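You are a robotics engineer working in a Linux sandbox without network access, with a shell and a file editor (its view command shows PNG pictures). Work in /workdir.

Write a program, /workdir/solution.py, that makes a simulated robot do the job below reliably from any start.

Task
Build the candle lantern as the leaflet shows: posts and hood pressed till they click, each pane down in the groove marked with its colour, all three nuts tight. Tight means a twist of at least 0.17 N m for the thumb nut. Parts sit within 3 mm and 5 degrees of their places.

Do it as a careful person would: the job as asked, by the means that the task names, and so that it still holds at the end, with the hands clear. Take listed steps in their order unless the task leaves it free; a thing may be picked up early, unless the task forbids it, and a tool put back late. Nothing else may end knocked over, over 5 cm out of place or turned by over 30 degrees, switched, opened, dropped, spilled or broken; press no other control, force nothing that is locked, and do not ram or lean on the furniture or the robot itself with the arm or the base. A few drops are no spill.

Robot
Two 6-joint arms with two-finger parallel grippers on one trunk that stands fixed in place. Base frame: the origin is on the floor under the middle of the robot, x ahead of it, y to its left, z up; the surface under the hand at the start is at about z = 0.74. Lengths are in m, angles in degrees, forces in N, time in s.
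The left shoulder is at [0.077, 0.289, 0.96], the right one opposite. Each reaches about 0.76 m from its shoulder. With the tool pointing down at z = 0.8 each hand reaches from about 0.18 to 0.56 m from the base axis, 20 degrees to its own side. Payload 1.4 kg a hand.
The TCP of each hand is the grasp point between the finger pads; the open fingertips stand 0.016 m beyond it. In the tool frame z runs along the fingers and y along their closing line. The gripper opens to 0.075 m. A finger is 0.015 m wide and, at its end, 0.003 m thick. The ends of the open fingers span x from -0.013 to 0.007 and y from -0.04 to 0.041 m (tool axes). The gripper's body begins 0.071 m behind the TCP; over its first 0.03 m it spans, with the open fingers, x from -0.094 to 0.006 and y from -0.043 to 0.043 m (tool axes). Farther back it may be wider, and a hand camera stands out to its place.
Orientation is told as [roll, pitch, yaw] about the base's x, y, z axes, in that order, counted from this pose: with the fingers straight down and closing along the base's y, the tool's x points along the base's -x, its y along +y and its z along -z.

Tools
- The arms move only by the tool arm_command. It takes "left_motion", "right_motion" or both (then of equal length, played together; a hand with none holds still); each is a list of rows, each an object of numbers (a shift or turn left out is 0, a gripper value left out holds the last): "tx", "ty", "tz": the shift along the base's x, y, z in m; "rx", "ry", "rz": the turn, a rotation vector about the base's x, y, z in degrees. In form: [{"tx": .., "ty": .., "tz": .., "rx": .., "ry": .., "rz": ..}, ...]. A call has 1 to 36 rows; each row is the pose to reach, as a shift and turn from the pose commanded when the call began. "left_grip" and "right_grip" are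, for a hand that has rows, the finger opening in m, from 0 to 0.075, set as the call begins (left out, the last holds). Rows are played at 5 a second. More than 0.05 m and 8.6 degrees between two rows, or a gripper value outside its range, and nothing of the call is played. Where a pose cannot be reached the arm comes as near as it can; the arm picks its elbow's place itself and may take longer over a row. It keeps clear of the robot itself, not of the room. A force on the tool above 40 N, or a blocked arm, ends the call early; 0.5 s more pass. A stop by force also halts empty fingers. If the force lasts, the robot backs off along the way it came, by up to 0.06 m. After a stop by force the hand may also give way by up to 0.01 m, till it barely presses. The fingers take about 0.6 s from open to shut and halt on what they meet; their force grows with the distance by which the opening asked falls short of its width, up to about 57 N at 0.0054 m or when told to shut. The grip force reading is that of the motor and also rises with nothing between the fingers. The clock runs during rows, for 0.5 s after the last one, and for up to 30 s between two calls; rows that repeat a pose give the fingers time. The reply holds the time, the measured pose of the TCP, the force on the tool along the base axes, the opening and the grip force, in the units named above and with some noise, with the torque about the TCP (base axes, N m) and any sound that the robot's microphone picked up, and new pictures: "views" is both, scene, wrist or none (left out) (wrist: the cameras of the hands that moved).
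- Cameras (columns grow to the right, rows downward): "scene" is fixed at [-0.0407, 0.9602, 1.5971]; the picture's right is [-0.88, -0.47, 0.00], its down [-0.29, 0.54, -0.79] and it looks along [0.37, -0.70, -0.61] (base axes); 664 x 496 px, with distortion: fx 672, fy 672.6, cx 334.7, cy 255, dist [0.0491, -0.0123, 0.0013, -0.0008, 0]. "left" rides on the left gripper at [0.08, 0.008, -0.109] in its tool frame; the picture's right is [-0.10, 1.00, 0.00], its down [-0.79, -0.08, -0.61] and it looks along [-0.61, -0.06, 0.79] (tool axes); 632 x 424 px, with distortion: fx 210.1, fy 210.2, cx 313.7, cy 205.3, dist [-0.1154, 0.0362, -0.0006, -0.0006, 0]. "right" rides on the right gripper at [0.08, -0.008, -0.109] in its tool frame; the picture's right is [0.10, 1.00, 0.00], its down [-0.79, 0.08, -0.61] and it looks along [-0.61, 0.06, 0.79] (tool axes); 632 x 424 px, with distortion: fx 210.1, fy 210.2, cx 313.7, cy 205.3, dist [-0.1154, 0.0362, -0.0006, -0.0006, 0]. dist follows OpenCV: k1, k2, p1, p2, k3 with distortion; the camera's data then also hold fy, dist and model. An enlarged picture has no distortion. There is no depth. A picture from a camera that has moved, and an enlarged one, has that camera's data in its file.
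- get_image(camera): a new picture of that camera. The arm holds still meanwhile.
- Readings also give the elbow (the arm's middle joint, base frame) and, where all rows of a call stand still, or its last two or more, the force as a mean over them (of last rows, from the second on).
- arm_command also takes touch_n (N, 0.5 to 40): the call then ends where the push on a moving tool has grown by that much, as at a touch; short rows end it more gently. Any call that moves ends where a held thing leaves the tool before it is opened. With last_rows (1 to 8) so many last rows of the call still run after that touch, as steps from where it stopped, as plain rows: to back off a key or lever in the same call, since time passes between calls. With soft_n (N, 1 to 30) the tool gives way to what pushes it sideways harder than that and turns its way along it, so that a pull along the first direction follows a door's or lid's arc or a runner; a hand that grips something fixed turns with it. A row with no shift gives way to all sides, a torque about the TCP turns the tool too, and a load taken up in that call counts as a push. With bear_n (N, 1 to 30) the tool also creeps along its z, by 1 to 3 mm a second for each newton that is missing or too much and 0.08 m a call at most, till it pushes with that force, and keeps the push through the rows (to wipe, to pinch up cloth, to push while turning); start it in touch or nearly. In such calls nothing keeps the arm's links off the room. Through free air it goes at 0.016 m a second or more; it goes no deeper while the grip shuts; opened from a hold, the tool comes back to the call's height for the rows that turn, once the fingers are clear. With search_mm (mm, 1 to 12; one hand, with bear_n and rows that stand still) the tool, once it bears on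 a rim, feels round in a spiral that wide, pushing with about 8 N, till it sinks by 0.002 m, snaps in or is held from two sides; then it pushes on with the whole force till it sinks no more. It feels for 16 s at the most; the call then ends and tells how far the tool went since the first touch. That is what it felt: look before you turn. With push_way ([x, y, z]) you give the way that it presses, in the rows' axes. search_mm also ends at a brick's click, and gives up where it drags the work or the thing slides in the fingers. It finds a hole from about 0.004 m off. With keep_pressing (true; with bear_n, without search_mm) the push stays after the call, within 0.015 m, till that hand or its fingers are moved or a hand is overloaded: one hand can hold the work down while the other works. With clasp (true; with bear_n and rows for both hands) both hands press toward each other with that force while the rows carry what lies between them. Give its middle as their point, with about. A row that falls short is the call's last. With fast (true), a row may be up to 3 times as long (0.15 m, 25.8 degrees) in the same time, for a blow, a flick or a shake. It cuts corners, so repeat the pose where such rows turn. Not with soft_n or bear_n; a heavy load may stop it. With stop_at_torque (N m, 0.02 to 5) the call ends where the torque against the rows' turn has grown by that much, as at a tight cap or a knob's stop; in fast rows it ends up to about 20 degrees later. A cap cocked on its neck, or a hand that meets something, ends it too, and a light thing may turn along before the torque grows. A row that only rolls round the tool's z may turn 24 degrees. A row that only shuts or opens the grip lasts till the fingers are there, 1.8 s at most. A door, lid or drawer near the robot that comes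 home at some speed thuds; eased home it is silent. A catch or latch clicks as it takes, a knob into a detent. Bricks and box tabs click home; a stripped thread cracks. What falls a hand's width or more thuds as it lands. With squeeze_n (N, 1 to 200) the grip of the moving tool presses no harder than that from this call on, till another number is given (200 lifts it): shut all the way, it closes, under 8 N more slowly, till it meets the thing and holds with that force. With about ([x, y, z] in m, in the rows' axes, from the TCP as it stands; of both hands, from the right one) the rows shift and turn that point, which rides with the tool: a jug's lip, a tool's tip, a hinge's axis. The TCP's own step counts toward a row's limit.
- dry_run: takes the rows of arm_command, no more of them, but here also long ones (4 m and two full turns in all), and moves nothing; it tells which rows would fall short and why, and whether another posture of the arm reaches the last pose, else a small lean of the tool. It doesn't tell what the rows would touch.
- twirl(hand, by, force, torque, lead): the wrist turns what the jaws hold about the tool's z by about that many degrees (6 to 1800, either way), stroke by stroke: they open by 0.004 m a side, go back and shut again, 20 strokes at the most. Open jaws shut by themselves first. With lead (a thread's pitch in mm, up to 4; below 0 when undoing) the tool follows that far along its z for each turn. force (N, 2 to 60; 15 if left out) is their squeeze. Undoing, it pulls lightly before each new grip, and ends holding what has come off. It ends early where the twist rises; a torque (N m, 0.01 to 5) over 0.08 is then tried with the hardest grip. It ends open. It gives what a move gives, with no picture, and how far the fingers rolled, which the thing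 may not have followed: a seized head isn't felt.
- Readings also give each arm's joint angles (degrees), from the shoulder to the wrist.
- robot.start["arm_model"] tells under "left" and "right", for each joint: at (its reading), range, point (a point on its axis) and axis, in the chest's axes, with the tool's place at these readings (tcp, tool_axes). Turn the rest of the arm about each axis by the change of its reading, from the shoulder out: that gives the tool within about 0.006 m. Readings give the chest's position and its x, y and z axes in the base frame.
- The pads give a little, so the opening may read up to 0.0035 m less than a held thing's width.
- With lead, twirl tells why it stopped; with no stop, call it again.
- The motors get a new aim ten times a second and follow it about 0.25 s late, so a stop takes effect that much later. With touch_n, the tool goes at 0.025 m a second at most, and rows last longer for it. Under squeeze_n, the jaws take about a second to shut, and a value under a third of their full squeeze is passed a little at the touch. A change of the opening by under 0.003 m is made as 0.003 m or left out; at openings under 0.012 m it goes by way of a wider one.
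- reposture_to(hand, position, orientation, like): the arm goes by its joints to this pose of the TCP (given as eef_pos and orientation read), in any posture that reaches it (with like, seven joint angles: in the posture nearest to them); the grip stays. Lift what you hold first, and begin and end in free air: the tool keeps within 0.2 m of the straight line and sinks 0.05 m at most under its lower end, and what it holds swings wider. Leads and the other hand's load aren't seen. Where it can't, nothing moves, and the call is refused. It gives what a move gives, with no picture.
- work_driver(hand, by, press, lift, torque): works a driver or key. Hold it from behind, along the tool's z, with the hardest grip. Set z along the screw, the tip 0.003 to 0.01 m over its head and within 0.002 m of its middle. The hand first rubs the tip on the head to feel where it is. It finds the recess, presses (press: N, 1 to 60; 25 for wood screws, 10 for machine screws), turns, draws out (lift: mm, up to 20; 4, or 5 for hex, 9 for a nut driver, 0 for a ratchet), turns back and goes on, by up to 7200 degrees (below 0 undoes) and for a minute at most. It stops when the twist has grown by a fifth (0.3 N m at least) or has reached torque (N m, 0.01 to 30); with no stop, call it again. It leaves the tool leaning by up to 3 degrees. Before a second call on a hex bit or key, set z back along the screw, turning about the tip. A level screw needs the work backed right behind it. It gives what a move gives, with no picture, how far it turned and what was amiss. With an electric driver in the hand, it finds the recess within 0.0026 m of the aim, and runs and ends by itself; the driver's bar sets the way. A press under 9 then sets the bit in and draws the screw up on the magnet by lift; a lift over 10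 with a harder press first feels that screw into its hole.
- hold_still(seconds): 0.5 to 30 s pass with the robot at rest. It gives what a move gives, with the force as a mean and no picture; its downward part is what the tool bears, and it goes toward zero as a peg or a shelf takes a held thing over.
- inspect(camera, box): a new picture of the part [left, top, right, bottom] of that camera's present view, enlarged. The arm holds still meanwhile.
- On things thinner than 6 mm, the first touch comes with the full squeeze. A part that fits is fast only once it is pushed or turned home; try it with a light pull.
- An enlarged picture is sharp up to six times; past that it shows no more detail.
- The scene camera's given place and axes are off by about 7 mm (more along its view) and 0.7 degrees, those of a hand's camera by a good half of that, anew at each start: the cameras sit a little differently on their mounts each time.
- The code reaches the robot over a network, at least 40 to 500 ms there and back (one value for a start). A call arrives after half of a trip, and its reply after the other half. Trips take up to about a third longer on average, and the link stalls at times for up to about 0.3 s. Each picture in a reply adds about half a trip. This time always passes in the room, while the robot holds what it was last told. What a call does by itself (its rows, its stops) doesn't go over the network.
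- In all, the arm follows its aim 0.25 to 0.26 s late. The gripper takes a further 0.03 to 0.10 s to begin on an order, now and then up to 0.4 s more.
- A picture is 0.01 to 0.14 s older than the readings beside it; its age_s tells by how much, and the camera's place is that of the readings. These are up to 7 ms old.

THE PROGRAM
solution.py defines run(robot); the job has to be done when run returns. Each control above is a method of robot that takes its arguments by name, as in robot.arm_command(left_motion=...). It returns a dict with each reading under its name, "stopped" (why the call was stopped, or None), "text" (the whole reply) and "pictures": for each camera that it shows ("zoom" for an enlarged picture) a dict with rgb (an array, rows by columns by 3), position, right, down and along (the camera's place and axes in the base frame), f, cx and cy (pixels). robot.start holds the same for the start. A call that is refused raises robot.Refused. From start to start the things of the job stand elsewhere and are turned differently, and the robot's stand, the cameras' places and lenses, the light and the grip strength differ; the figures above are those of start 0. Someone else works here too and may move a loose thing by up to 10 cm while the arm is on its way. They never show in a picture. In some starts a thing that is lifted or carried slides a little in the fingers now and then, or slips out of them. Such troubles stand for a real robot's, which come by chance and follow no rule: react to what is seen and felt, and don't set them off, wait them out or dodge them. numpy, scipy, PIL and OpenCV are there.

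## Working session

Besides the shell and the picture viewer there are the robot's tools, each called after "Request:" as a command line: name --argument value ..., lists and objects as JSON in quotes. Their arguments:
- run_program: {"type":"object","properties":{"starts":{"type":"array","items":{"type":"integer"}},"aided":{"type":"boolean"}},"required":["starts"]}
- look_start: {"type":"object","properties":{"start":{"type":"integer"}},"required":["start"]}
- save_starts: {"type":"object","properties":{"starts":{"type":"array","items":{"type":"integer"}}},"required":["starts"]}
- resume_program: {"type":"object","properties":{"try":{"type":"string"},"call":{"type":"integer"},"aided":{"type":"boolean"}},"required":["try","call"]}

Start 0 reads:
time_s: 0.0
left_eef_pos: [0.3158, 0.1059, 0.9621]
left_orientation: [-0.6, -0.2, -0.2]
left_wrist_force: [0.0, 0.7, 0.6]
left_ft_torque: [-0.01, -0.02, 0.0]
left_grip_width: 0.0749
left_grasp_force: 0.1
left_joint angles: [32.8, 18.4, 0.0, 87.2, 74.0, 89.6, 32.6]
left_elbow: [0.1469, 0.244, 1.211]
right_eef_pos: [0.3058, -0.1328, 0.9982]
right_orientation: [0.6, -0.2, 0.1]
right_wrist_force: [0.0, 0.3, 0.5]
right_ft_torque: [-0.03, -0.02, -0.05]
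right_grip_width: 0.0749
right_grasp_force: 0.0
right_joint angles: [29.8, 13.5, 0.0, 85.3, 80.8, 89.6, 29.7]
right_elbow: [0.131, -0.2588, 1.217]
chest position: [0.0, -0.0001, 0.96]
chest axes: [[1.0, 0.0, 0.0], [0.0, 1.0, 0.0], [0.0, 0.0, 1.0]]
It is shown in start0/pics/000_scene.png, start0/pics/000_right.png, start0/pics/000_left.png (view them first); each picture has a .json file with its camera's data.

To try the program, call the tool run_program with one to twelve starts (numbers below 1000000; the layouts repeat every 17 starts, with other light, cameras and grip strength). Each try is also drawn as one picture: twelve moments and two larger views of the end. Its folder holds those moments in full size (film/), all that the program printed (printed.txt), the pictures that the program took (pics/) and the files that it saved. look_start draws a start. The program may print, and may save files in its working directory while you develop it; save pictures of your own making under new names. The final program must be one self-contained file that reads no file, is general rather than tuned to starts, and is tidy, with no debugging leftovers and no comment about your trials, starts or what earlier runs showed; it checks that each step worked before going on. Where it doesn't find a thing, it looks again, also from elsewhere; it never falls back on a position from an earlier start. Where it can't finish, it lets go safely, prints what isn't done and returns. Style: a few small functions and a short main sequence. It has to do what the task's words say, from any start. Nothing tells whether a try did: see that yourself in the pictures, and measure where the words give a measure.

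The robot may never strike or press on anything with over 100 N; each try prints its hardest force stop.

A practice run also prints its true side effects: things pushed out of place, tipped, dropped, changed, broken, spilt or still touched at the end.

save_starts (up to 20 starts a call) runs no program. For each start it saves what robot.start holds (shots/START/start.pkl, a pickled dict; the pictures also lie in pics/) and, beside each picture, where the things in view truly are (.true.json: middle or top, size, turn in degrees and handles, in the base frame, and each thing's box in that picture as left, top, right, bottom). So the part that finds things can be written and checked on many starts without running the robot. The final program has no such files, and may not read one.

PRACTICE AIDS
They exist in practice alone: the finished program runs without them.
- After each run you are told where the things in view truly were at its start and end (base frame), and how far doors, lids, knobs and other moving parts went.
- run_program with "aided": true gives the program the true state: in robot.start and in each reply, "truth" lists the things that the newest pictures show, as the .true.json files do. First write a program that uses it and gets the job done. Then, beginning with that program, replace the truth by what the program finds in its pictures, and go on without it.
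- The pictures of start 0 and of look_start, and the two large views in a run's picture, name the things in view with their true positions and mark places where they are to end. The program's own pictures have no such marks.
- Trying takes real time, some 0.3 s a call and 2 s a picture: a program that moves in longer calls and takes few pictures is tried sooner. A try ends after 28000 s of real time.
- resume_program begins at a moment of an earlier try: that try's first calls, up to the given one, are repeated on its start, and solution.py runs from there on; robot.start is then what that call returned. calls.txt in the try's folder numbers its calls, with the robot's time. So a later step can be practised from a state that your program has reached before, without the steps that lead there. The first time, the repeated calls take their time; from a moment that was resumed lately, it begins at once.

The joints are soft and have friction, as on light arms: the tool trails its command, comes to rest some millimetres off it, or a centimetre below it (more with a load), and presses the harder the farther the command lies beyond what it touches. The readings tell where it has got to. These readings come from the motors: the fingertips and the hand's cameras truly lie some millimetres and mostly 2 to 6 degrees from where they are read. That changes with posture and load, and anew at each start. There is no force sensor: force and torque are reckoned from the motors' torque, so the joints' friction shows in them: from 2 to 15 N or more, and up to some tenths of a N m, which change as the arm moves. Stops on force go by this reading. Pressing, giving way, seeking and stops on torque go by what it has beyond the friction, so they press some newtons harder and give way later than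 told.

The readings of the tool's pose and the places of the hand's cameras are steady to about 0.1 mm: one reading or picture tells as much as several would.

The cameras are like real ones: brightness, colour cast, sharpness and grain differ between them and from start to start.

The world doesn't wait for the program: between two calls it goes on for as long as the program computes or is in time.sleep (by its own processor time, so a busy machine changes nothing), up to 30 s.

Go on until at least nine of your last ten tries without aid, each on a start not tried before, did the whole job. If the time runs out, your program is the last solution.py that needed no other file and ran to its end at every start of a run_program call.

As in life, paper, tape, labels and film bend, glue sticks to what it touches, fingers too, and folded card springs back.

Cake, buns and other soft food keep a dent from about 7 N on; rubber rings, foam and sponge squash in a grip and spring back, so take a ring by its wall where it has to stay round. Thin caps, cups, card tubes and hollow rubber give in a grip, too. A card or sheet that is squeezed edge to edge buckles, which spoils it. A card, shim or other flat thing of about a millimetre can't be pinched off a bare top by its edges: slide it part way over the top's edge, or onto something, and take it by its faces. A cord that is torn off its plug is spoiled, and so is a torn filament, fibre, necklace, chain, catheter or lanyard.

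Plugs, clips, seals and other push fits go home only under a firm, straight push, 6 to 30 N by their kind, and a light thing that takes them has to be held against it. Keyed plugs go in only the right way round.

```bash
cd /workdir; ls -laR . | head -100; nproc; free -g; python3 -c "import sys, numpy, scipy, cv2, PIL; print(sys.version, numpy.__version__, scipy.__version__, cv2.__version__, PIL.__version__)"; pip list 2>/dev/null
```

```text
.:
total 16
drwxr-xr-x  4 agent agent 4096 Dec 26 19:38 .
drwxr-xr-x 22 root  root  4096 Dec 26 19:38 ..
drwxr-xr-x  2 agent agent 4096 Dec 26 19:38 pics
drwxr-xr-x  3 agent agent 4096 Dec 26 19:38 start0

./pics:
total 8
drwxr-xr-x 2 agent agent 4096 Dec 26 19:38 .
drwxr-xr-x 4 agent agent 4096 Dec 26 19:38 ..

./start0:
total 12
drwxr-xr-x 3 agent agent 4096 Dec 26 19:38 .
drwxr-xr-x 4 agent agent 4096 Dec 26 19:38 ..
drwxr-xr-x 2 agent agent 4096 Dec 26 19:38 pics

./start0/pics:
total 1140
drwxr-xr-x 2 agent agent   4096 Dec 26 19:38 .
drwxr-xr-x 3 agent agent   4096 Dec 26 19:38 ..
-rw-r--r-- 1 agent agent    278 Jan  1  1970 000_left.json
-rw-r--r-- 1 agent agent 380494 Jan  1  1970 000_left.png
-rw-r--r-- 1 agent agent    279 Jan  1  1970 000_right.json
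-rw-r--r-- 1 agent agent 342698 Jan  1  1970 000_right.png
-rw-r--r-- 1 agent agent    279 Jan  1  1970 000_scene.json
-rw-r--r-- 1 agent agent 420411 Jan  1  1970 000_scene.png
2
               total        used        free      shared  buff/cache   available
Mem:               3           0           3           0           0           3
Swap:              0           0           0
3.13.15 (main, Aug  5 2026, 12:25:43) [GCC 15.3.0] 2.3.5 1.16.1 4.12.0 12.3.0
```

View /workdir/start0/pics/000_scene.png

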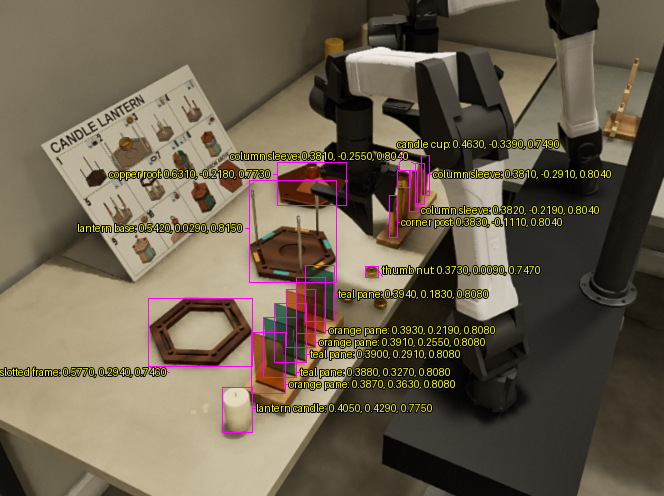

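View /workdir/start0/pics/000_right.png

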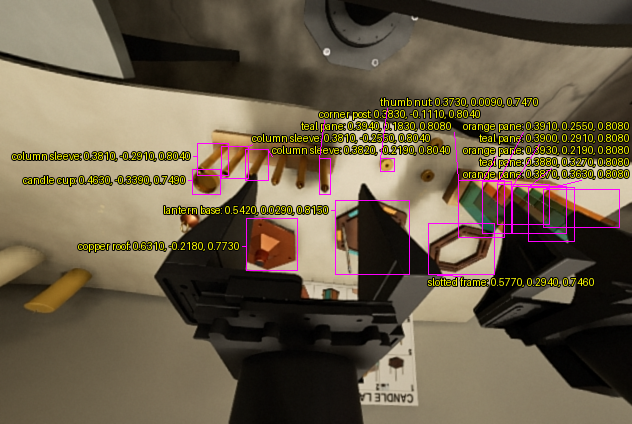

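View /workdir/start0/pics/000_left.png

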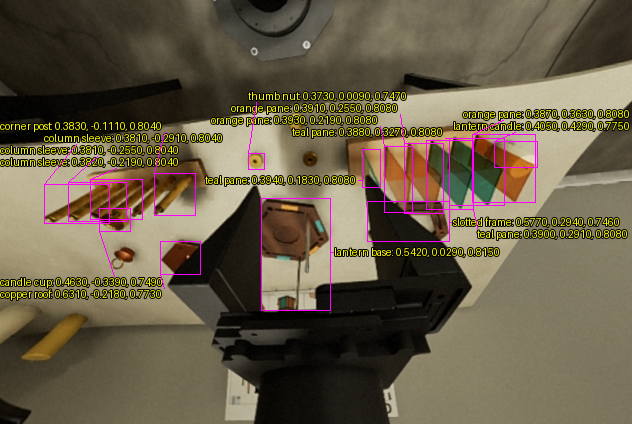

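Request:
save_starts --starts '[0,1,2,3,4,5,6,7,8,9,10,11,12,13,14,15,16]'

```text
shots/0: start.pkl, pics/000_scene.true.json, pics/000_right.true.json, pics/000_left.true.json
shots/1: start.pkl, pics/000_scene.true.json, pics/000_right.true.json, pics/000_left.true.json
shots/2: start.pkl, pics/000_scene.true.json, pics/000_right.true.json, pics/000_left.true.json
shots/3: start.pkl, pics/000_scene.true.json, pics/000_right.true.json, pics/000_left.true.json
shots/4: start.pkl, pics/000_scene.true.json, pics/000_right.true.json, pics/000_left.true.json
shots/5: start.pkl, pics/000_scene.true.json, pics/000_right.true.json, pics/000_left.true.json
shots/6: start.pkl, pics/000_scene.true.json, pics/000_right.true.json, pics/000_left.true.json
shots/7: start.pkl, pics/000_scene.true.json, pics/000_right.true.json, pics/000_left.true.json
shots/8: start.pkl, pics/000_scene.true.json, pics/000_right.true.json, pics/000_left.true.json
shots/9: start.pkl, pics/000_scene.true.json, pics/000_right.true.json, pics/000_left.true.json
shots/10: start.pkl, pics/000_scene.true.json, pics/000_right.true.json, pics/000_left.true.json
shots/11: start.pkl, pics/000_scene.true.json, pics/000_right.true.json, pics/000_left.true.json
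shots/12: start.pkl, pics/000_scene.true.json, pics/000_right.true.json, pics/000_left.true.json
shots/13: start.pkl, pics/000_scene.true.json, pics/000_right.true.json, pics/000_left.true.json
shots/14: start.pkl, pics/000_scene.true.json, pics/000_right.true.json, pics/000_left.true.json
shots/15: start.pkl, pics/000_scene.true.json, pics/000_right.true.json, pics/000_left.true.json
shots/16: start.pkl, pics/000_scene.true.json, pics/000_right.true.json, pics/000_left.true.json
```

```bash
cd /workdir; cat start0/pics/*.json; ls -R shots | head -40
```

```text
{"position": [0.236, 0.1157, 1.0712], "right": [0.0997, 0.995, -0.0088], "down": [0.7855, -0.0732, 0.6145], "along": [0.6108, -0.0682, -0.7889], "f": 210.1, "cx": 313.7, "cy": 205.3, "fy": 210.2, "dist": [-0.1154, 0.0362, -0.0006, -0.0006, 0], "model": "radial", "age_s": 0.045}{"position": [0.2252, -0.1419, 1.1079], "right": [-0.1007, 0.9949, 0.0112], "down": [0.7855, 0.0725, 0.6146], "along": [0.6105, 0.0706, -0.7887], "f": 210.1, "cx": 313.7, "cy": 205.3, "fy": 210.2, "dist": [-0.1154, 0.0362, -0.0006, -0.0006, 0], "model": "radial", "age_s": 0.029}{"position": [-0.0407, 0.9602, 1.5971], "right": [-0.8843, -0.4669, 0.0], "down": [-0.2855, 0.5407, -0.7913], "along": [0.3694, -0.6997, -0.6115], "f": 672.0, "cx": 334.7, "cy": 255.0, "fy": 672.6, "dist": [0.0491, -0.0123, 0.0013, -0.0008, 0], "model": "radial", "age_s": 0.111}shots:
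0
1
10
11
12
13
14
15
16
2
3
4
5
6
7
8
9

shots/0:
pics
start.pkl

shots/0/pics:
000_left.json
000_left.png
000_left.true.json
000_right.json
000_right.png
000_right.true.json
000_scene.json
000_scene.png
000_scene.true.json

shots/1:
pics
start.pkl

shots/1/pics:
000_left.json
```

```bash
cd /workdir; cat shots/0/pics/000_scene.true.json; echo; python3 -c "
import pickle
d=pickle.load(open('shots/0/start.pkl','rb'))
for k,v in d.items():
    if k=='pictures':
        for c,p in v.items(): print(c,{a:(b.shape if hasattr(b,'shape') and b.ndim>1 else b) for a,b in p.items()})
    else: print(k,repr(v))
"
```

```text
{"time_s": 0.0, "things": [{"name": "lantern base", "centre": [0.542, 0.029, 0.815], "size": [0.184, 0.159, 0.149], "yaw": 14.0, "tilt": 0, "foot_top_z": [0.74, 0.889], "box": [249, 180, 336, 282]}, {"name": "column sleeve", "centre": [0.382, -0.219, 0.804], "size": [0.013, 0.013, 0.096], "yaw": -91.0, "tilt": 0, "foot_top_z": [0.756, 0.852], "box": [409, 170, 417, 211]}, {"name": "column sleeve", "centre": [0.381, -0.255, 0.804], "size": [0.013, 0.013, 0.096], "yaw": -91.0, "tilt": 0, "foot_top_z": [0.756, 0.852], "box": [415, 163, 424, 204]}, {"name": "column sleeve", "centre": [0.381, -0.291, 0.804], "size": [0.013, 0.013, 0.096], "yaw": -91.0, "tilt": 0, "foot_top_z": [0.756, 0.852], "box": [421, 155, 429, 195]}, {"name": "candle cup", "centre": [0.463, -0.339, 0.749], "size": [0.051, 0.051, 0.018], "yaw": 4.0, "tilt": 0, "foot_top_z": [0.74, 0.758], "box": [397, 170, 410, 187]}, {"name": "lantern candle", "centre": [0.405, 0.429, 0.775], "size": [0.04, 0.04, 0.07], "yaw": 96.0, "tilt": 0, "foot_top_z": [0.74, 0.81], "box": [222, 387, 252, 432]}, {"name": "slotted frame", "centre": [0.577, 0.294, 0.746], "size": [0.184, 0.159, 0.012], "yaw": -96.0, "tilt":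 0, "foot_top_z": [0.74, 0.752], "box": [148, 298, 252, 366]}, {"name": "orange pane", "centre": [0.387, 0.363, 0.808], "size": [0.052, 0.003, 0.125], "yaw": 2.0, "tilt": 1, "foot_top_z": [0.746, 0.871], "box": [251, 332, 285, 393]}, {"name": "teal pane", "centre": [0.388, 0.327, 0.808], "size": [0.052, 0.003, 0.125], "yaw": 2.0, "tilt": 1, "foot_top_z": [0.746, 0.871], "box": [263, 317, 296, 377]}, {"name": "orange pane", "centre": [0.393, 0.219, 0.808], "size": [0.052, 0.003, 0.125], "yaw": 2.0, "tilt": 1, "foot_top_z": [0.746, 0.871], "box": [296, 277, 325, 333]}, {"name": "teal pane", "centre": [0.39, 0.291, 0.808], "size": [0.052, 0.003, 0.125], "yaw": 2.0, "tilt": 1, "foot_top_z": [0.746, 0.871], "box": [274, 303, 306, 362]}, {"name": "orange pane", "centre": [0.391, 0.255, 0.808], "size": [0.052, 0.003, 0.125], "yaw": 2.0, "tilt": 1, "foot_top_z": [0.746, 0.871], "box": [286, 289, 315, 347]}, {"name": "teal pane", "centre": [0.394, 0.183, 0.808], "size": [0.052, 0.003, 0.125], "yaw": 2.0, "tilt": 1, "foot_top_z": [0.746, 0.871], "box": [305, 265, 334, 321]}, {"name": "copper roof", "centre": [0.631, -0.218, 0.773], "size": [0.184, 0.159, 0.066], "yaw": -174.0, "tilt": 0, "foot_top_z": [0.74, 0.806], "box": [277, 162, 346, 205]}, {"name": "corner post", "centre": [0.383, -0.111, 0.804], "size": [0.013, 0.013, 0.115], "yaw": -91.0, "tilt": 0, "foot_top_z": [0.747, 0.862], "box": [389, 195, 397, 237]}, {"name": "thumb nut", "centre": [0.373, 0.009, 0.747], "size": [0.025, 0.025, 0.014], "yaw": -65.0, "tilt": 0, "foot_top_z": [0.74, 0.754], "box": [365, 266, 378, 277]}]}
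stopped None
text 'time_s: 0.0\nleft_eef_pos: [0.3158, 0.1059, 0.9621]\nleft_orientation: [-0.6, -0.2, -0.2]\nleft_wrist_force: [0.0, 0.7, 0.6]\nleft_ft_torque: [-0.01, -0.02, 0.0]\nleft_grip_width: 0.0749\nleft_grasp_force: 0.1\nleft_joint angles: [32.8, 18.4, 0.0, 87.2, 74.0, 89.6, 32.6]\nleft_elbow: [0.1469, 0.244, 1.211]\nright_eef_pos: [0.3058, -0.1328, 0.9982]\nright_orientation: [0.6, -0.2, 0.1]\nright_wrist_force: [0.0, 0.3, 0.5]\nright_ft_torque: [-0.03, -0.02, -0.05]\nright_grip_width: 0.0749\nright_grasp_force: 0.0\nright_joint angles: [29.8, 13.5, 0.0, 85.3, 80.8, 89.6, 29.7]\nright_elbow: [0.131, -0.2588, 1.217]\nchest position: [0.0, -0.0001, 0.96]\nchest axes: [[1.0, 0.0, 0.0], [0.0, 1.0, 0.0], [0.0, 0.0, 1.0]]'
time_s 0.0
left_eef_pos [0.3158, 0.1059, 0.9621]
left_orientation [-0.6, -0.2, -0.2]
left_wrist_force [0.0, 0.7, 0.6]
left_ft_torque [-0.01, -0.02, 0.0]
left_grip_width 0.0749
left_grasp_force 0.1
left_joint angles [32.8, 18.4, 0.0, 87.2, 74.0, 89.6, 32.6]
left_elbow [0.1469, 0.244, 1.211]
right_eef_pos [0.3058, -0.1328, 0.9982]
right_orientation [0.6, -0.2, 0.1]
right_wrist_force [0.0, 0.3, 0.5]
right_ft_torque [-0.03, -0.02, -0.05]
right_grip_width 0.0749
right_grasp_force 0.0
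right_joint angles [29.8, 13.5, 0.0, 85.3, 80.8, 89.6, 29.7]
right_elbow [0.131, -0.2588, 1.217]
chest position [0.0, -0.0001, 0.96]
chest axes [[1.0, 0.0, 0.0], [0.0, 1.0, 0.0], [0.0, 0.0, 1.0]]
scene {'position': array([-0.0407,  0.9602,  1.5971]), 'right': array([-0.8843, -0.4669,  0.    ]), 'down': array([-0.2855,  0.5407, -0.7913]), 'along': array([ 0.3694, -0.6997, -0.6115]), 'f': 672.0, 'cx': 334.7, 'cy': 255.0, 'fy': 672.6, 'dist': array([ 0.0491, -0.0123,  0.0013, -0.0008,  0.    ]), 'model': 'radial', 'age_s': 0.111, 'rgb': (496, 664, 3)}
right {'position': array([ 0.2252, -0.1419,  1.1079]), 'right': array([-0.1007,  0.9949,  0.0112]), 'down': array([0.7855, 0.0725, 0.6146]), 'along': array([ 0.6105,  0.0706, -0.7887]), 'f': 210.1, 'cx': 313.7, 'cy': 205.3, 'fy': 210.2, 'dist': array([-0.1154,  0.0362, -0.0006, -0.0006,  0.    ]), 'model': 'radial', 'age_s': 0.029, 'rgb': (424, 632, 3)}
left {'position': array([0.236 , 0.1157, 1.0712]), 'right': array([ 0.0997,  0.995 , -0.0088]), 'down': array([ 0.7855, -0.0732,  0.6145]), 'along': array([ 0.6108, -0.0682, -0.7889]), 'f': 210.1, 'cx': 313.7, 'cy': 205.3, 'fy': 210.2, 'dist': array([-0.1154,  0.0362, -0.0006, -0.0006,  0.    ]), 'model': 'radial', 'age_s': 0.045, 'rgb': (424, 632, 3)}
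arm_model {'left': {'at': [32.75, 18.39, 0.0, 87.19, 73.97, 89.62, 32.57], 'range': [[-148.0, 173.0], [-88.0, 118.0], [0.0, 0.0], [2.0, 175.0], [-88.0, 88.0], [2.0, 178.0], [-118.0, 118.0]], 'point': [[0.06, 0.3, -0.0409], [0.0768, 0.2892, 0.0], [0.0768, 0.2892, 0.0], [0.1468, 0.2441, 0.2505], [0.3589, 0.1077, 0.2425], [0.3926, 0.086, 0.1688], [0.3595, 0.1071, 0.1332]], 'axis': [[0.0, 0.0, -1.0], [0.541, 0.841, 0.0], [0.0, 0.0, 0.0], [0.541, 0.841, 0.0], [0.541, 0.841, 0.0], [0.841, -0.541, 0.0079], [-0.003, 0.0099, 0.9999]], 'slides': [False, False, False, False, False, False, False], 'tcp': [0.3159, 0.1059, 0.0021], 'tool_axes': [[-1.0, 0.0032, -0.003], [0.0032, 0.9999, -0.0099], [0.003, -0.0099, -0.9999]]}, 'right': {'at': [29.79, 13.47, 0.0, 85.28, 80.79, 89.55, 29.68], 'range': [[-148.0, 173.0], [-88.0, 118.0], [0.0, 0.0], [2.0, 175.0], [-88.0, 88.0], [2.0, 178.0], [-118.0, 118.0]], 'point': [[0.06, -0.3, -0.0409], [0.0773, -0.29, 0.0], [0.0773, -0.29, 0.0], [0.1307, -0.2595, 0.2567], [0.3488, -0.1347, 0.2788], [0.3836, -0.1148, 0.2051], [0.3494, -0.134, 0.1695]], 'axis': [[0.0, 0.0, 1.0], [-0.4968, 0.8679, 0.0], [0.0, 0.0, 0.0], [-0.4968, 0.8679, 0.0], [-0.4968, 0.8679, 0.0], [-0.8678, -0.4968, -0.0079], [0.003, 0.0107, -0.9999]], 'slides': [False, False, False, False, False, False, False], 'tcp': [0.3058, -0.1327, 0.0383], 'tool_axes': [[-1.0, -0.0019, -0.003], [-0.002, 0.9999, 0.0107], [0.003, 0.0107, -0.9999]]}}
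```

View /workdir/shots/0/pics/000_scene.png

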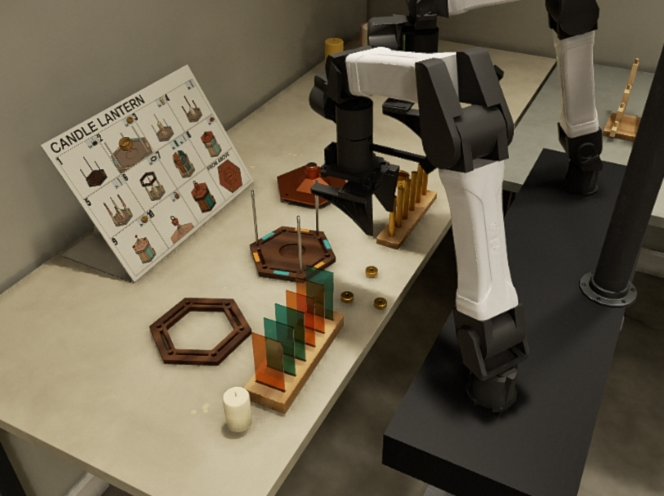

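```bash
cd /workdir; mkdir -p tmp; cat > tmp/sheet.py <<'E'
import sys
from PIL import Image, ImageDraw
def sheet(files,out,cols,scale=1.0,labels=None):
    ims=[Image.open(f).convert('RGB') for f in files]
    w=int(max(i.width for i in ims)*scale);h=int(max(i.height for i in ims)*scale)
    rows=(len(ims)+cols-1)//cols
    S=Image.new('RGB',(w*cols,h*rows))
    for k,i in enumerate(ims):
        i=i.resize((int(i.width*scale),int(i.height*scale)),Image.LANCZOS)
        ImageDraw.Draw(i).text((3,3),labels[k] if labels else files[k][-28:],fill=(255,255,0))
        S.paste(i,((k%cols)*w,(k//cols)*h))
    S.save(out)
if __name__=='__main__':
    sheet(sys.argv[4:],sys.argv[1],int(sys.argv[2]),float(sys.argv[3]))
E
python3 tmp/sheet.py tmp/a.png 3 1 shots/{1,2,3,4,5,6,7,8,9}/pics/000_scene.png
python3 tmp/sheet.py tmp/b.png 3 1 shots/{10,11,12,13,14,15,16}/pics/000_scene.png
python3 - <<'E'
import json,pickle
for s in range(17):
    T={}
    for c in ('scene','left','right'):
        for t in json.load(open(f'shots/{s}/pics/000_{c}.true.json'))['things']:
            T[(t['name'],tuple(t['centre']))]=t
    d=pickle.load(open(f'shots/{s}/start.pkl','rb'))
    print('---',s,d['left_eef_pos'],d['right_eef_pos'],d['chest position'],d['pictures']['scene']['position'],d['pictures']['scene']['f'],d['pictures']['left']['f'],d['arm_model']['left']['point'][0])
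    if s<4:
      for k in sorted(T): print('   ',k,T[k]['size'],T[k]['yaw'],T[k]['foot_top_z'])
E
```

```text
--- 0 [0.3158, 0.1059, 0.9621] [0.3058, -0.1328, 0.9982] [0.0, -0.0001, 0.96] [-0.0407  0.9602  1.5971] 672.0 210.1 [0.06, 0.3, -0.0409]
    ('candle cup', (0.463, -0.339, 0.749)) [0.051, 0.051, 0.018] 4.0 [0.74, 0.758]
    ('column sleeve', (0.381, -0.291, 0.804)) [0.013, 0.013, 0.096] -91.0 [0.756, 0.852]
    ('column sleeve', (0.381, -0.255, 0.804)) [0.013, 0.013, 0.096] -91.0 [0.756, 0.852]
    ('column sleeve', (0.382, -0.219, 0.804)) [0.013, 0.013, 0.096] -91.0 [0.756, 0.852]
    ('copper roof', (0.631, -0.218, 0.773)) [0.184, 0.159, 0.066] -174.0 [0.74, 0.806]
    ('corner post', (0.383, -0.111, 0.804)) [0.013, 0.013, 0.115] -91.0 [0.747, 0.862]
    ('lantern base', (0.542, 0.029, 0.815)) [0.184, 0.159, 0.149] 14.0 [0.74, 0.889]
    ('lantern candle', (0.405, 0.429, 0.775)) [0.04, 0.04, 0.07] 96.0 [0.74, 0.81]
    ('orange pane', (0.387, 0.363, 0.808)) [0.052, 0.003, 0.125] 2.0 [0.746, 0.871]
    ('orange pane', (0.391, 0.255, 0.808)) [0.052, 0.003, 0.125] 2.0 [0.746, 0.871]
    ('orange pane', (0.393, 0.219, 0.808)) [0.052, 0.003, 0.125] 2.0 [0.746, 0.871]
    ('slotted frame', (0.577, 0.294, 0.746)) [0.184, 0.159, 0.012] -96.0 [0.74, 0.752]
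    ('teal pane', (0.388, 0.327, 0.808)) [0.052, 0.003, 0.125] 2.0 [0.746, 0.871]
    ('teal pane', (0.39, 0.291, 0.808)) [0.052, 0.003, 0.125] 2.0 [0.746, 0.871]
    ('teal pane', (0.394, 0.183, 0.808)) [0.052, 0.003, 0.125] 2.0 [0.746, 0.871]
    ('thumb nut', (0.373, 0.009, 0.747)) [0.025, 0.025, 0.014] -65.0 [0.74, 0.754]
--- 1 [0.2791, 0.4391, 0.96] [0.3428, -0.1939, 0.9613] [0.0, -0.0, 0.9601] [-0.3161  1.0128  2.1292] 672.0 210.1 [0.06, 0.3, -0.0409]
    ('candle cup', (0.421, -0.409, 0.749)) [0.051, 0.051, 0.018] -116.0 [0.74, 0.758]
    ('column sleeve', (0.359, -0.297, 0.804)) [0.013, 0.013, 0.096] -99.0 [0.756, 0.852]
    ('column sleeve', (0.365, -0.262, 0.804)) [0.013, 0.013, 0.096] -99.0 [0.756, 0.852]
    ('column sleeve', (0.37, -0.226, 0.804)) [0.013, 0.013, 0.096] -99.0 [0.756, 0.852]
    ('copper roof', (0.626, -0.234, 0.773)) [0.184, 0.159, 0.066] 100.0 [0.74, 0.806]
    ('corner post', (0.386, -0.119, 0.804)) [0.013, 0.013, 0.115] -99.0 [0.747, 0.862]
    ('lantern base', (0.515, 0.05, 0.815)) [0.184, 0.159, 0.149] -8.0 [0.74, 0.889]
    ('lantern candle', (0.551, 0.512, 0.775)) [0.04, 0.04, 0.07] 127.0 [0.74, 0.81]
    ('orange pane', (0.364, 0.381, 0.808)) [0.052, 0.003, 0.125] 13.0 [0.746, 0.871]
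    ('orange pane', (0.388, 0.276, 0.808)) [0.052, 0.003, 0.125] 13.0 [0.746, 0.871]
    ('orange pane', (0.396, 0.24, 0.808)) [0.052, 0.003, 0.125] 13.0 [0.746, 0.871]
    ('slotted frame', (0.601, 0.276, 0.746)) [0.184, 0.159, 0.012] -95.0 [0.74, 0.752]
    ('teal pane', (0.372, 0.346, 0.808)) [0.052, 0.003, 0.125] 13.0 [0.746, 0.871]
    ('teal pane', (0.38, 0.311, 0.808)) [0.052, 0.003, 0.125] 13.0 [0.746, 0.871]
    ('teal pane', (0.405, 0.205, 0.808)) [0.052, 0.003, 0.125] 13.0 [0.746, 0.871]
    ('thumb nut', (0.351, -0.045, 0.747)) [0.025, 0.025, 0.014] 97.0 [0.74, 0.754]
--- 2 [0.2699, 0.458, 0.9627] [0.2608, -0.4706, 0.9855] [-0.0, -0.0001, 0.96] [ 0.2904 -0.537   1.7114] 573.7 210.1 [0.06, 0.3, -0.0409]
    ('candle cup', (0.723, -0.319, 0.749)) [0.051, 0.051, 0.018] -41.0 [0.74, 0.758]
    ('column sleeve', (0.449, -0.278, 0.804)) [0.013, 0.013, 0.096] -105.0 [0.756, 0.852]
    ('column sleeve', (0.459, -0.244, 0.804)) [0.013, 0.013, 0.096] -105.0 [0.756, 0.852]
    ('column sleeve', (0.468, -0.209, 0.804)) [0.013, 0.013, 0.096] -105.0 [0.756, 0.852]
    ('copper roof', (0.652, -0.146, 0.773)) [0.184, 0.159, 0.066] 6.0 [0.74, 0.806]
    ('corner post', (0.497, -0.105, 0.804)) [0.013, 0.013, 0.115] -105.0 [0.747, 0.862]
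    ('lantern base', (0.573, 0.074, 0.815)) [0.184, 0.159, 0.149] -1.0 [0.74, 0.889]
    ('lantern candle', (0.393, 0.285, 0.775)) [0.04, 0.04, 0.07] -86.0 [0.74, 0.81]
    ('orange pane', (0.477, 0.396, 0.808)) [0.052, 0.003, 0.125] 4.0 [0.746, 0.871]
    ('orange pane', (0.483, 0.288, 0.808)) [0.052, 0.003, 0.125] 4.0 [0.746, 0.871]
    ('orange pane', (0.486, 0.252, 0.808)) [0.052, 0.003, 0.125] 4.0 [0.746, 0.871]
    ('slotted frame', (0.692, 0.284, 0.746)) [0.184, 0.159, 0.012] -103.0 [0.74, 0.752]
    ('teal pane', (0.479, 0.36, 0.808)) [0.052, 0.003, 0.125] 4.0 [0.746, 0.871]
    ('teal pane', (0.481, 0.324, 0.808)) [0.052, 0.003, 0.125] 4.0 [0.746, 0.871]
    ('teal pane', (0.488, 0.216, 0.808)) [0.052, 0.003, 0.125] 4.0 [0.746, 0.871]
    ('thumb nut', (0.425, 0.087, 0.747)) [0.025, 0.025, 0.014] -172.0 [0.74, 0.754]
--- 3 [0.3094, 0.1214, 0.9628] [0.3528, -0.1774, 0.9627] [0.0001, -0.0001, 0.9602] [0.1928 0.2991 1.8111] 591.7 210.1 [0.06, 0.3, -0.0409]
    ('candle cup', (0.531, -0.392, 0.749)) [0.051, 0.051, 0.018] -41.0 [0.74, 0.758]
    ('column sleeve', (0.459, -0.221, 0.804)) [0.013, 0.013, 0.096] -98.0 [0.756, 0.852]
    ('column sleeve', (0.464, -0.186, 0.804)) [0.013, 0.013, 0.096] -98.0 [0.756, 0.852]
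    ('column sleeve', (0.469, -0.15, 0.804)) [0.013, 0.013, 0.096] -98.0 [0.756, 0.852]
    ('copper roof', (0.626, -0.154, 0.773)) [0.184, 0.159, 0.066] -88.0 [0.74, 0.806]
    ('corner post', (0.484, -0.043, 0.804)) [0.013, 0.013, 0.115] -98.0 [0.747, 0.862]
    ('lantern base', (0.575, 0.091, 0.815)) [0.184, 0.159, 0.149] -177.0 [0.74, 0.889]
    ('lantern candle', (0.645, 0.518, 0.775)) [0.04, 0.04, 0.07] 116.0 [0.74, 0.81]
    ('orange pane', (0.464, 0.428, 0.808)) [0.052, 0.003, 0.125] 3.0 [0.746, 0.871]
    ('orange pane', (0.469, 0.32, 0.808)) [0.052, 0.003, 0.125] 3.0 [0.746, 0.871]
    ('orange pane', (0.471, 0.284, 0.808)) [0.052, 0.003, 0.125] 3.0 [0.746, 0.871]
    ('slotted frame', (0.672, 0.326, 0.746)) [0.184, 0.159, 0.012] -90.0 [0.74, 0.752]
    ('teal pane', (0.466, 0.392, 0.808)) [0.052, 0.003, 0.125] 3.0 [0.746, 0.871]
    ('teal pane', (0.467, 0.356, 0.808)) [0.052, 0.003, 0.125] 3.0 [0.746, 0.871]
    ('teal pane', (0.473, 0.248, 0.808)) [0.052, 0.003, 0.125] 3.0 [0.746, 0.871]
    ('thumb nut', (0.542, 0.296, 0.747)) [0.025, 0.025, 0.014] 177.0 [0.74, 0.754]
--- 4 [0.2772, 0.4403, 0.9992] [0.2462, -0.4814, 1.0092] [0.0001, 0.0003, 0.9598] [ 0.3031 -0.5715  1.7371] 569.5 210.1 [0.06, 0.3, -0.0409]
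--- 5 [0.2747, 0.4478, 0.9614] [0.2522, -0.4818, 0.9609] [-0.0, -0.0, 0.9599] [ 0.1702 -0.4982  1.7121] 557.1 210.1 [0.06, 0.3, -0.0409]
--- 6 [0.3495, 0.1821, 0.9619] [0.2627, -0.4605, 1.0128] [0.0001, -0.0001, 0.96] [ 0.3304 -0.5693  1.6891] 548.7 210.1 [0.06, 0.3, -0.0409]
--- 7 [0.2738, 0.4457, 0.9604] [0.2491, -0.4788, 0.9599] [-0.0001, 0.0001, 0.9599] [ 0.1341 -0.8832  1.8564] 672.0 210.1 [0.06, 0.3, -0.0409]
--- 8 [0.2685, 0.4541, 1.013] [0.3511, -0.1811, 0.9629] [-0.0002, 0.0002, 0.96] [0.127  0.8173 2.0154] 672.0 210.1 [0.06, 0.3, -0.0409]
--- 9 [0.3528, 0.1793, 0.9618] [0.2634, -0.463, 0.9826] [-0.0001, 0.0002, 0.96] [0.1066 0.3796 1.7118] 493.9 210.1 [0.06, 0.3, -0.0409]
--- 10 [0.2571, 0.4683, 0.9606] [0.268, -0.4569, 0.9606] [0.0001, -0.0, 0.96] [ 0.3314 -0.5298  1.7165] 587.6 210.1 [0.06, 0.3, -0.0409]
--- 11 [0.3193, 0.0939, 0.9629] [0.2547, -0.4713, 0.9609] [-0.0003, -0.0001, 0.96] [ 0.0445 -0.445   1.6844] 517.6 210.1 [0.06, 0.3, -0.0409]
--- 12 [0.2701, 0.4539, 0.9572] [0.2561, -0.4727, 0.9846] [0.0, -0.0001, 0.9601] [ 0.275  -0.6533  1.6365] 475.7 210.1 [0.06, 0.3, -0.0409]
--- 13 [0.3543, 0.1774, 0.963] [0.3485, -0.1849, 0.9628] [-0.0001, -0.0001, 0.9602] [0.282  0.2487 1.8347] 634.5 210.1 [0.06, 0.3, -0.0409]
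--- 14 [0.2634, 0.4614, 0.9608] [0.2629, -0.4641, 0.9617] [-0.0002, 0.0, 0.9602] [ 0.1408 -0.5829  1.6352] 469.7 210.1 [0.06, 0.3, -0.0409]
--- 15 [0.2636, 0.4627, 0.9601] [0.2636, -0.4647, 0.9589] [-0.0001, 0.0001, 0.9601] [ 0.2777 -0.6787  1.594 ] 595.4 210.1 [0.06, 0.3, -0.0409]
--- 16 [0.2824, 0.4367, 1.0076] [0.2372, -0.4832, 1.0257] [-0.0, -0.0002, 0.9601] [ 0.2696 -0.6976  1.6968] 513.5 210.1 [0.06, 0.3, -0.0409]
```

View /workdir/tmp/a.png

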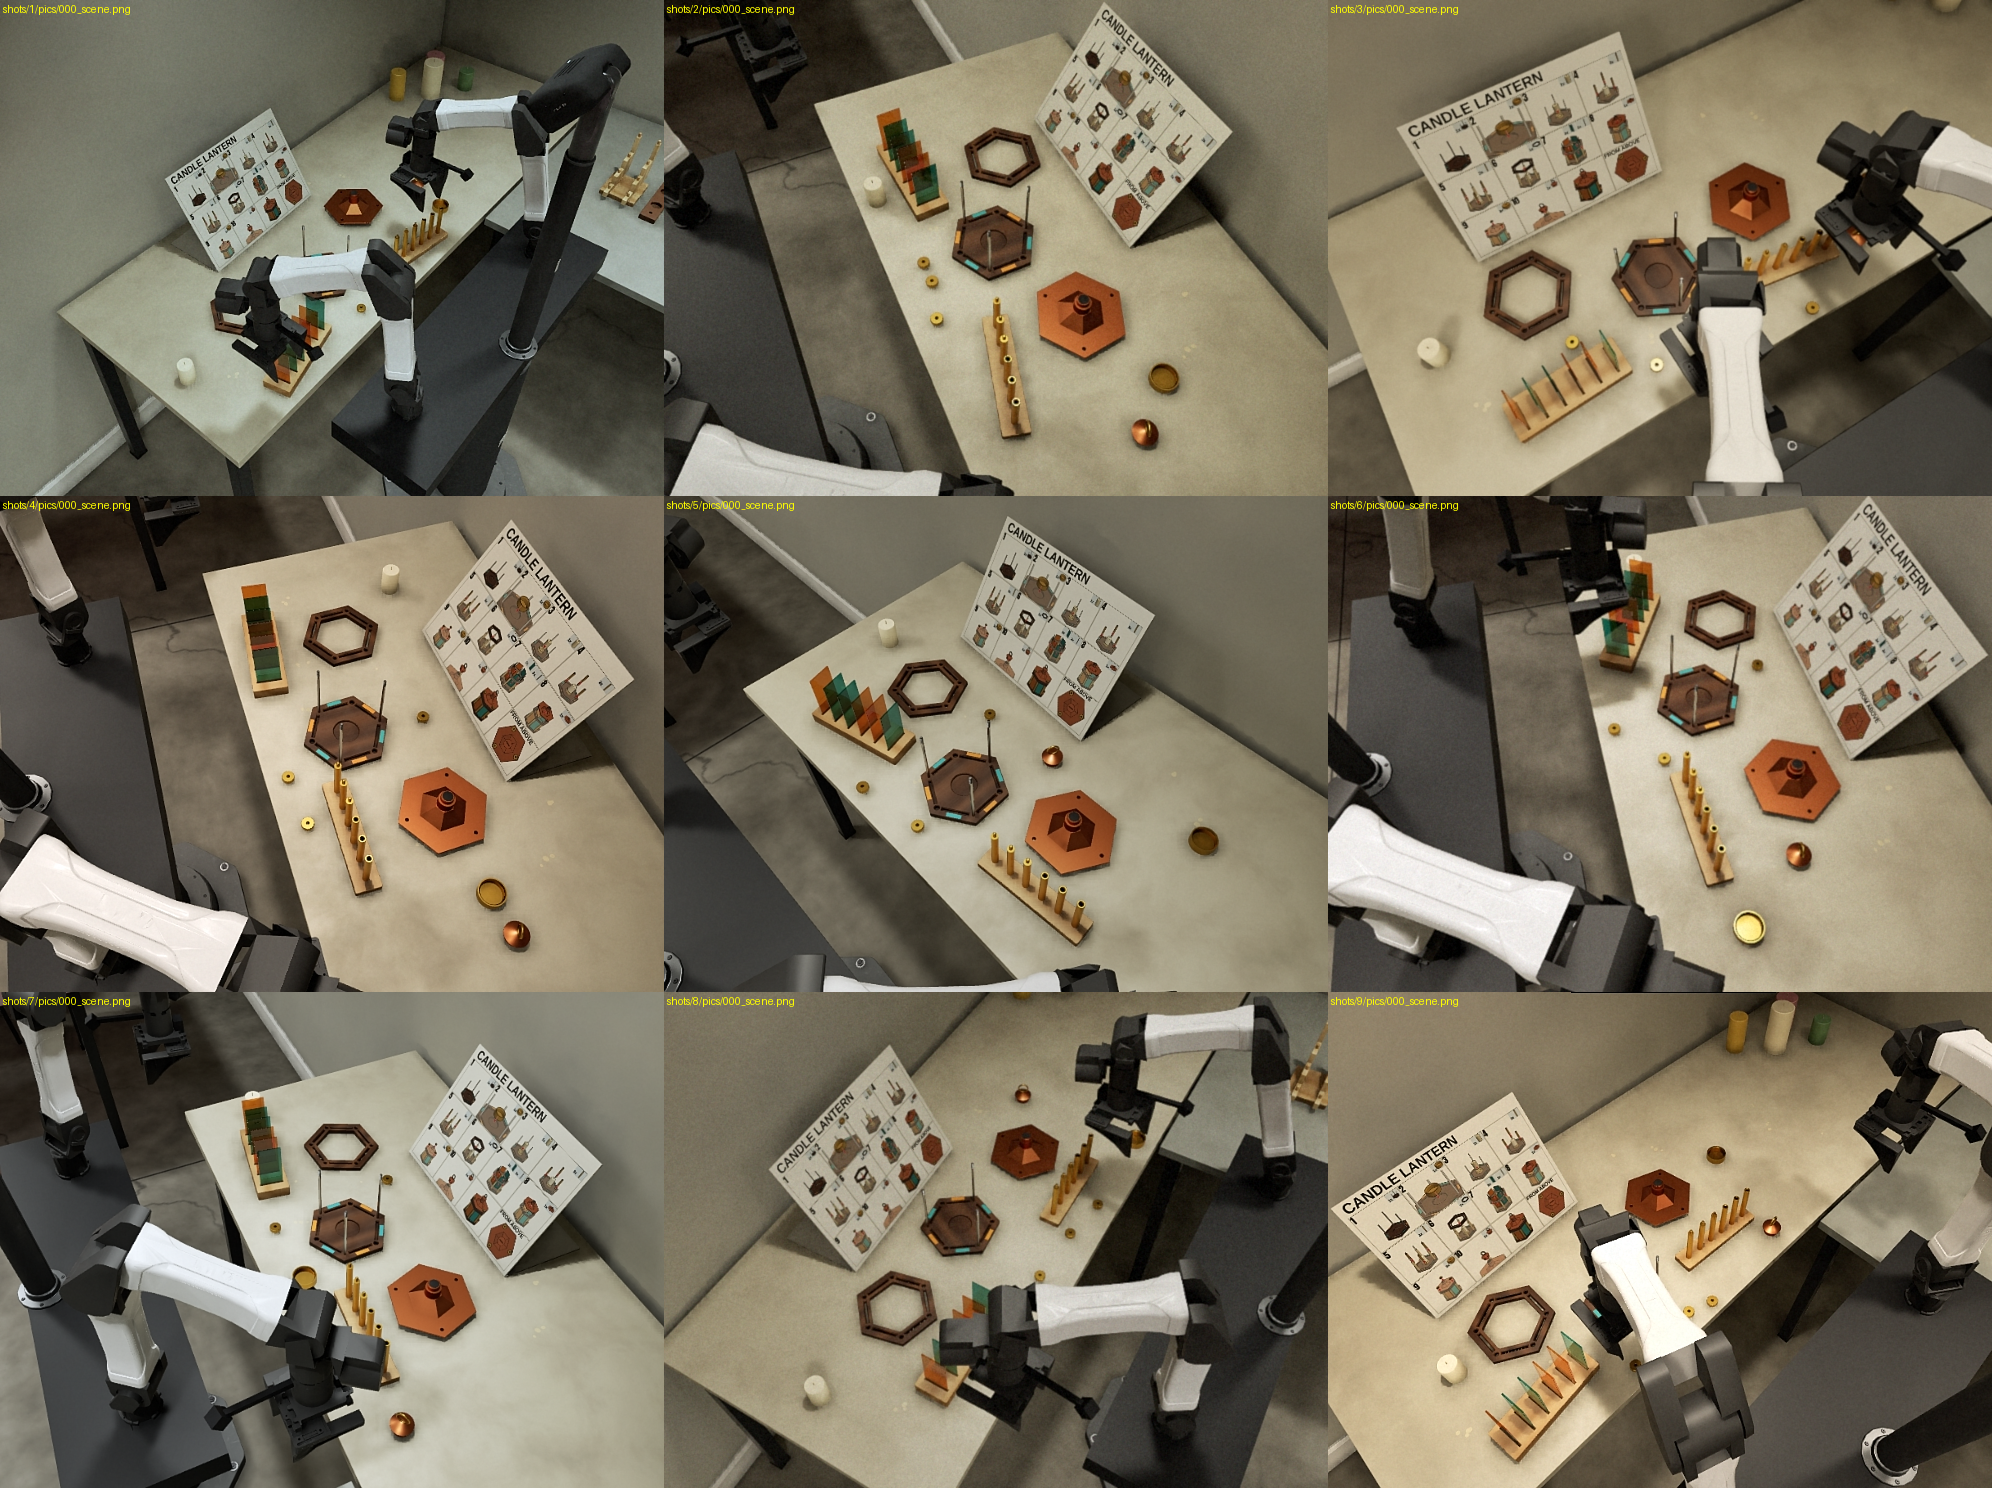

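View /workdir/tmp/b.png

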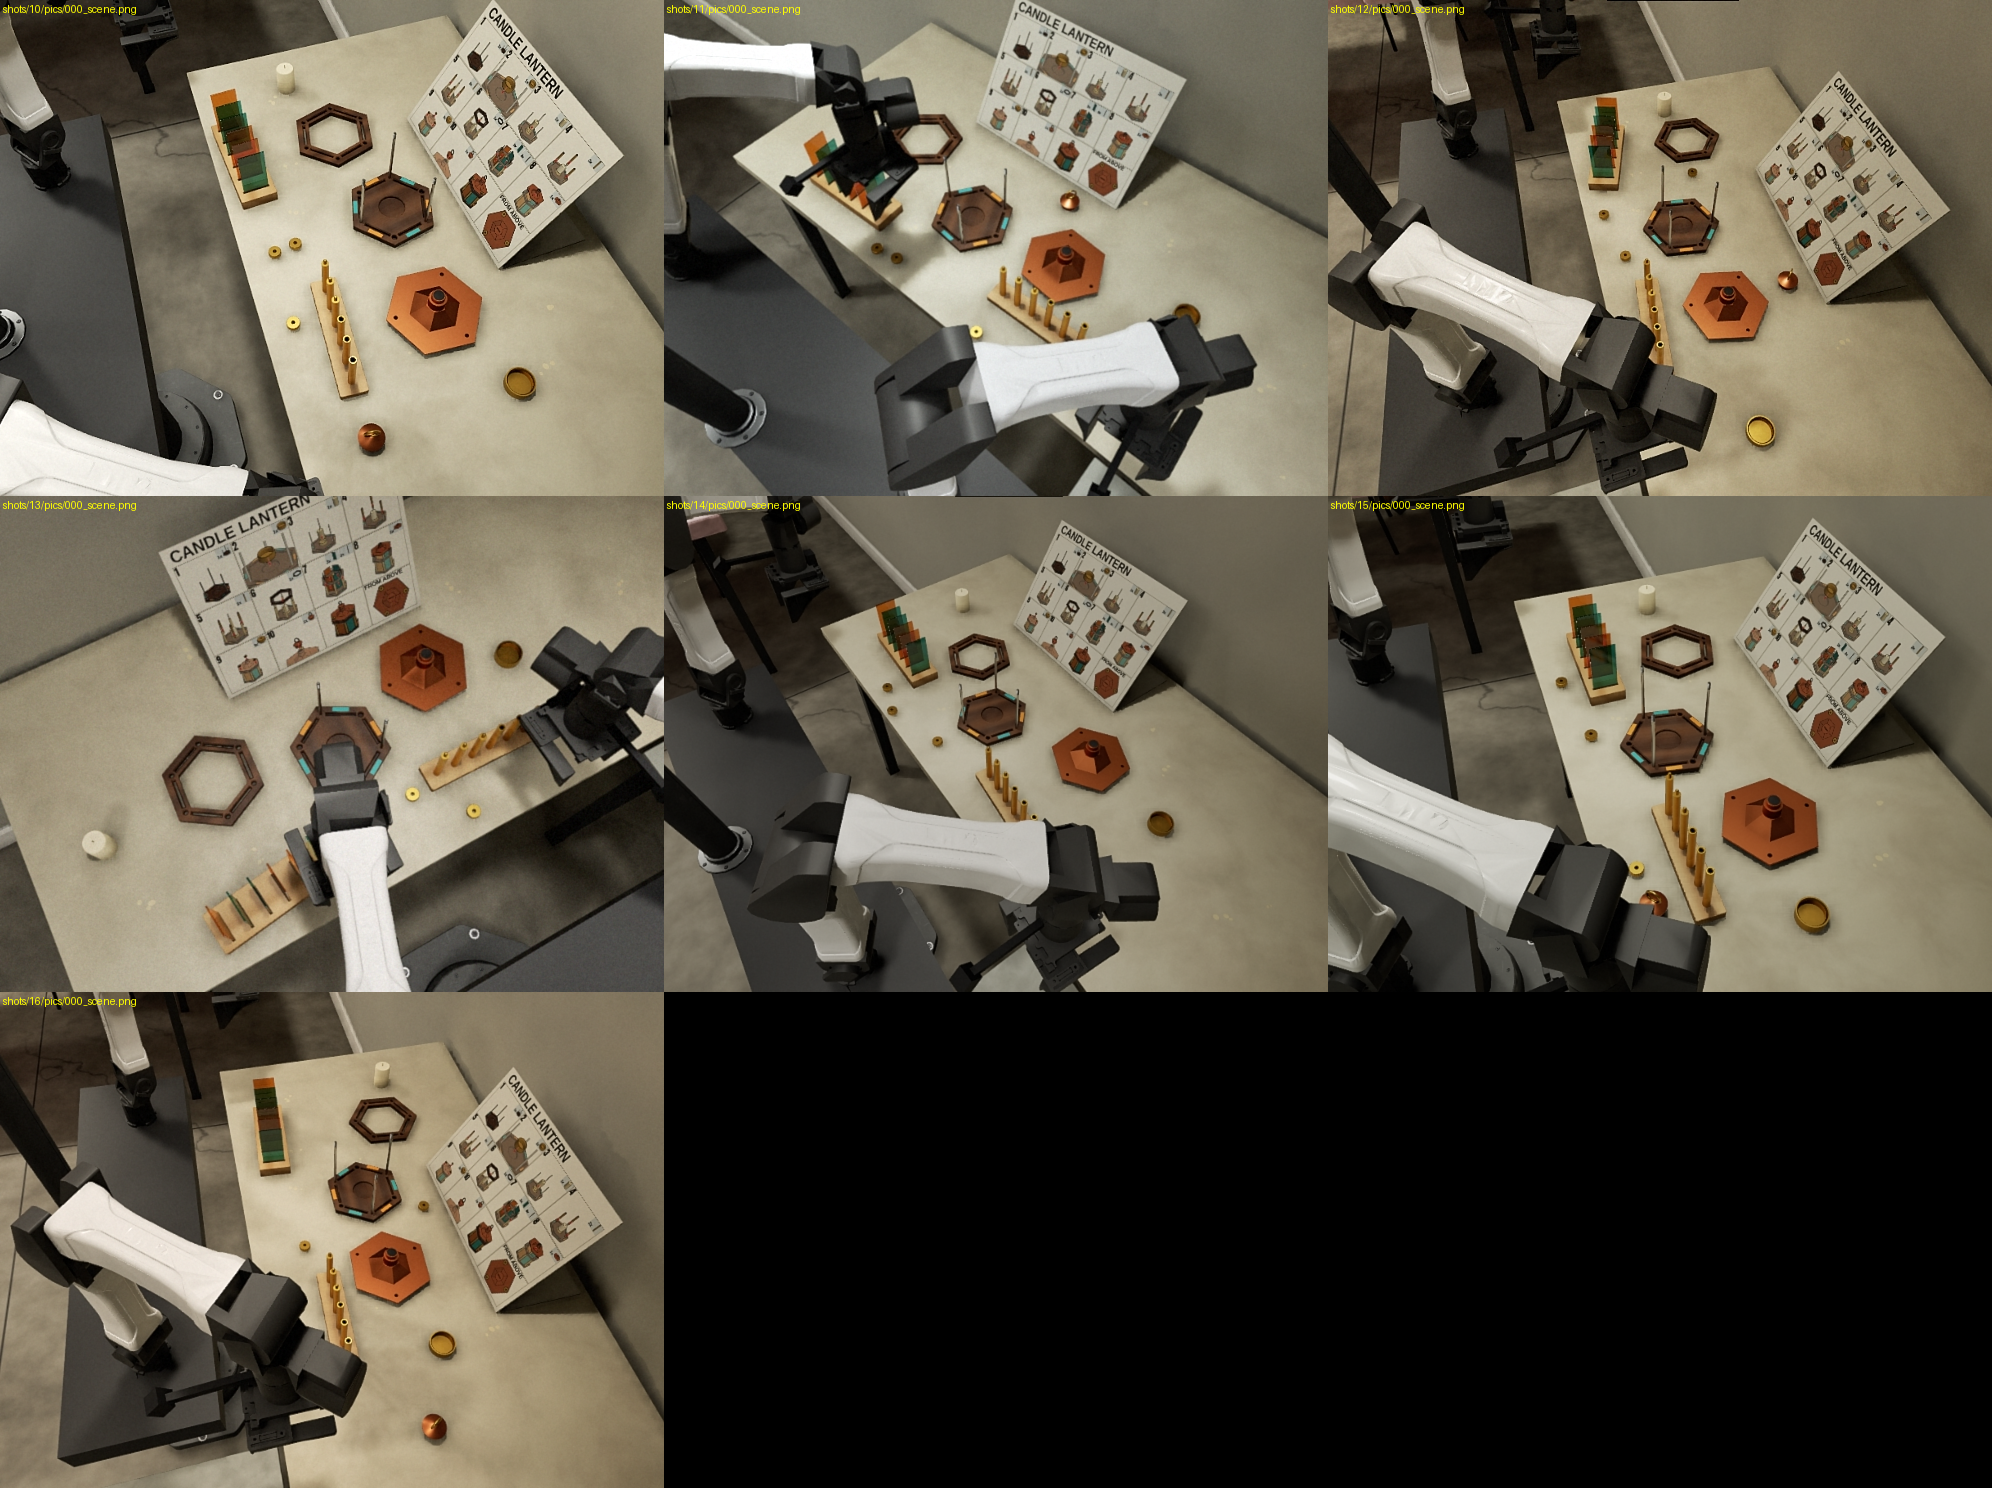

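```bash
cd /workdir; cat > solution.py <<'E'
def run(robot):
    import time
    t=time.time()
    for b in ([60,30,340,270],[65,110,205,215],[180,60,320,165],[95,170,235,275],[205,120,345,225],[270,200,400,320],[370,150,480,250],[140,240,260,350],[410,210,520,300]):
        r=robot.inspect(camera='scene',box=b)
        p=r['pictures']['zoom']
        print(b,{k:(v.shape if k=='rgb' else v) for k,v in p.items()}, r.keys(), time.time()-t)
    print(r['text'])
    print(r.get('truth'))
    print([m for m in dir(robot) if not m.startswith('_')])
E
```

```text
(no output)
```

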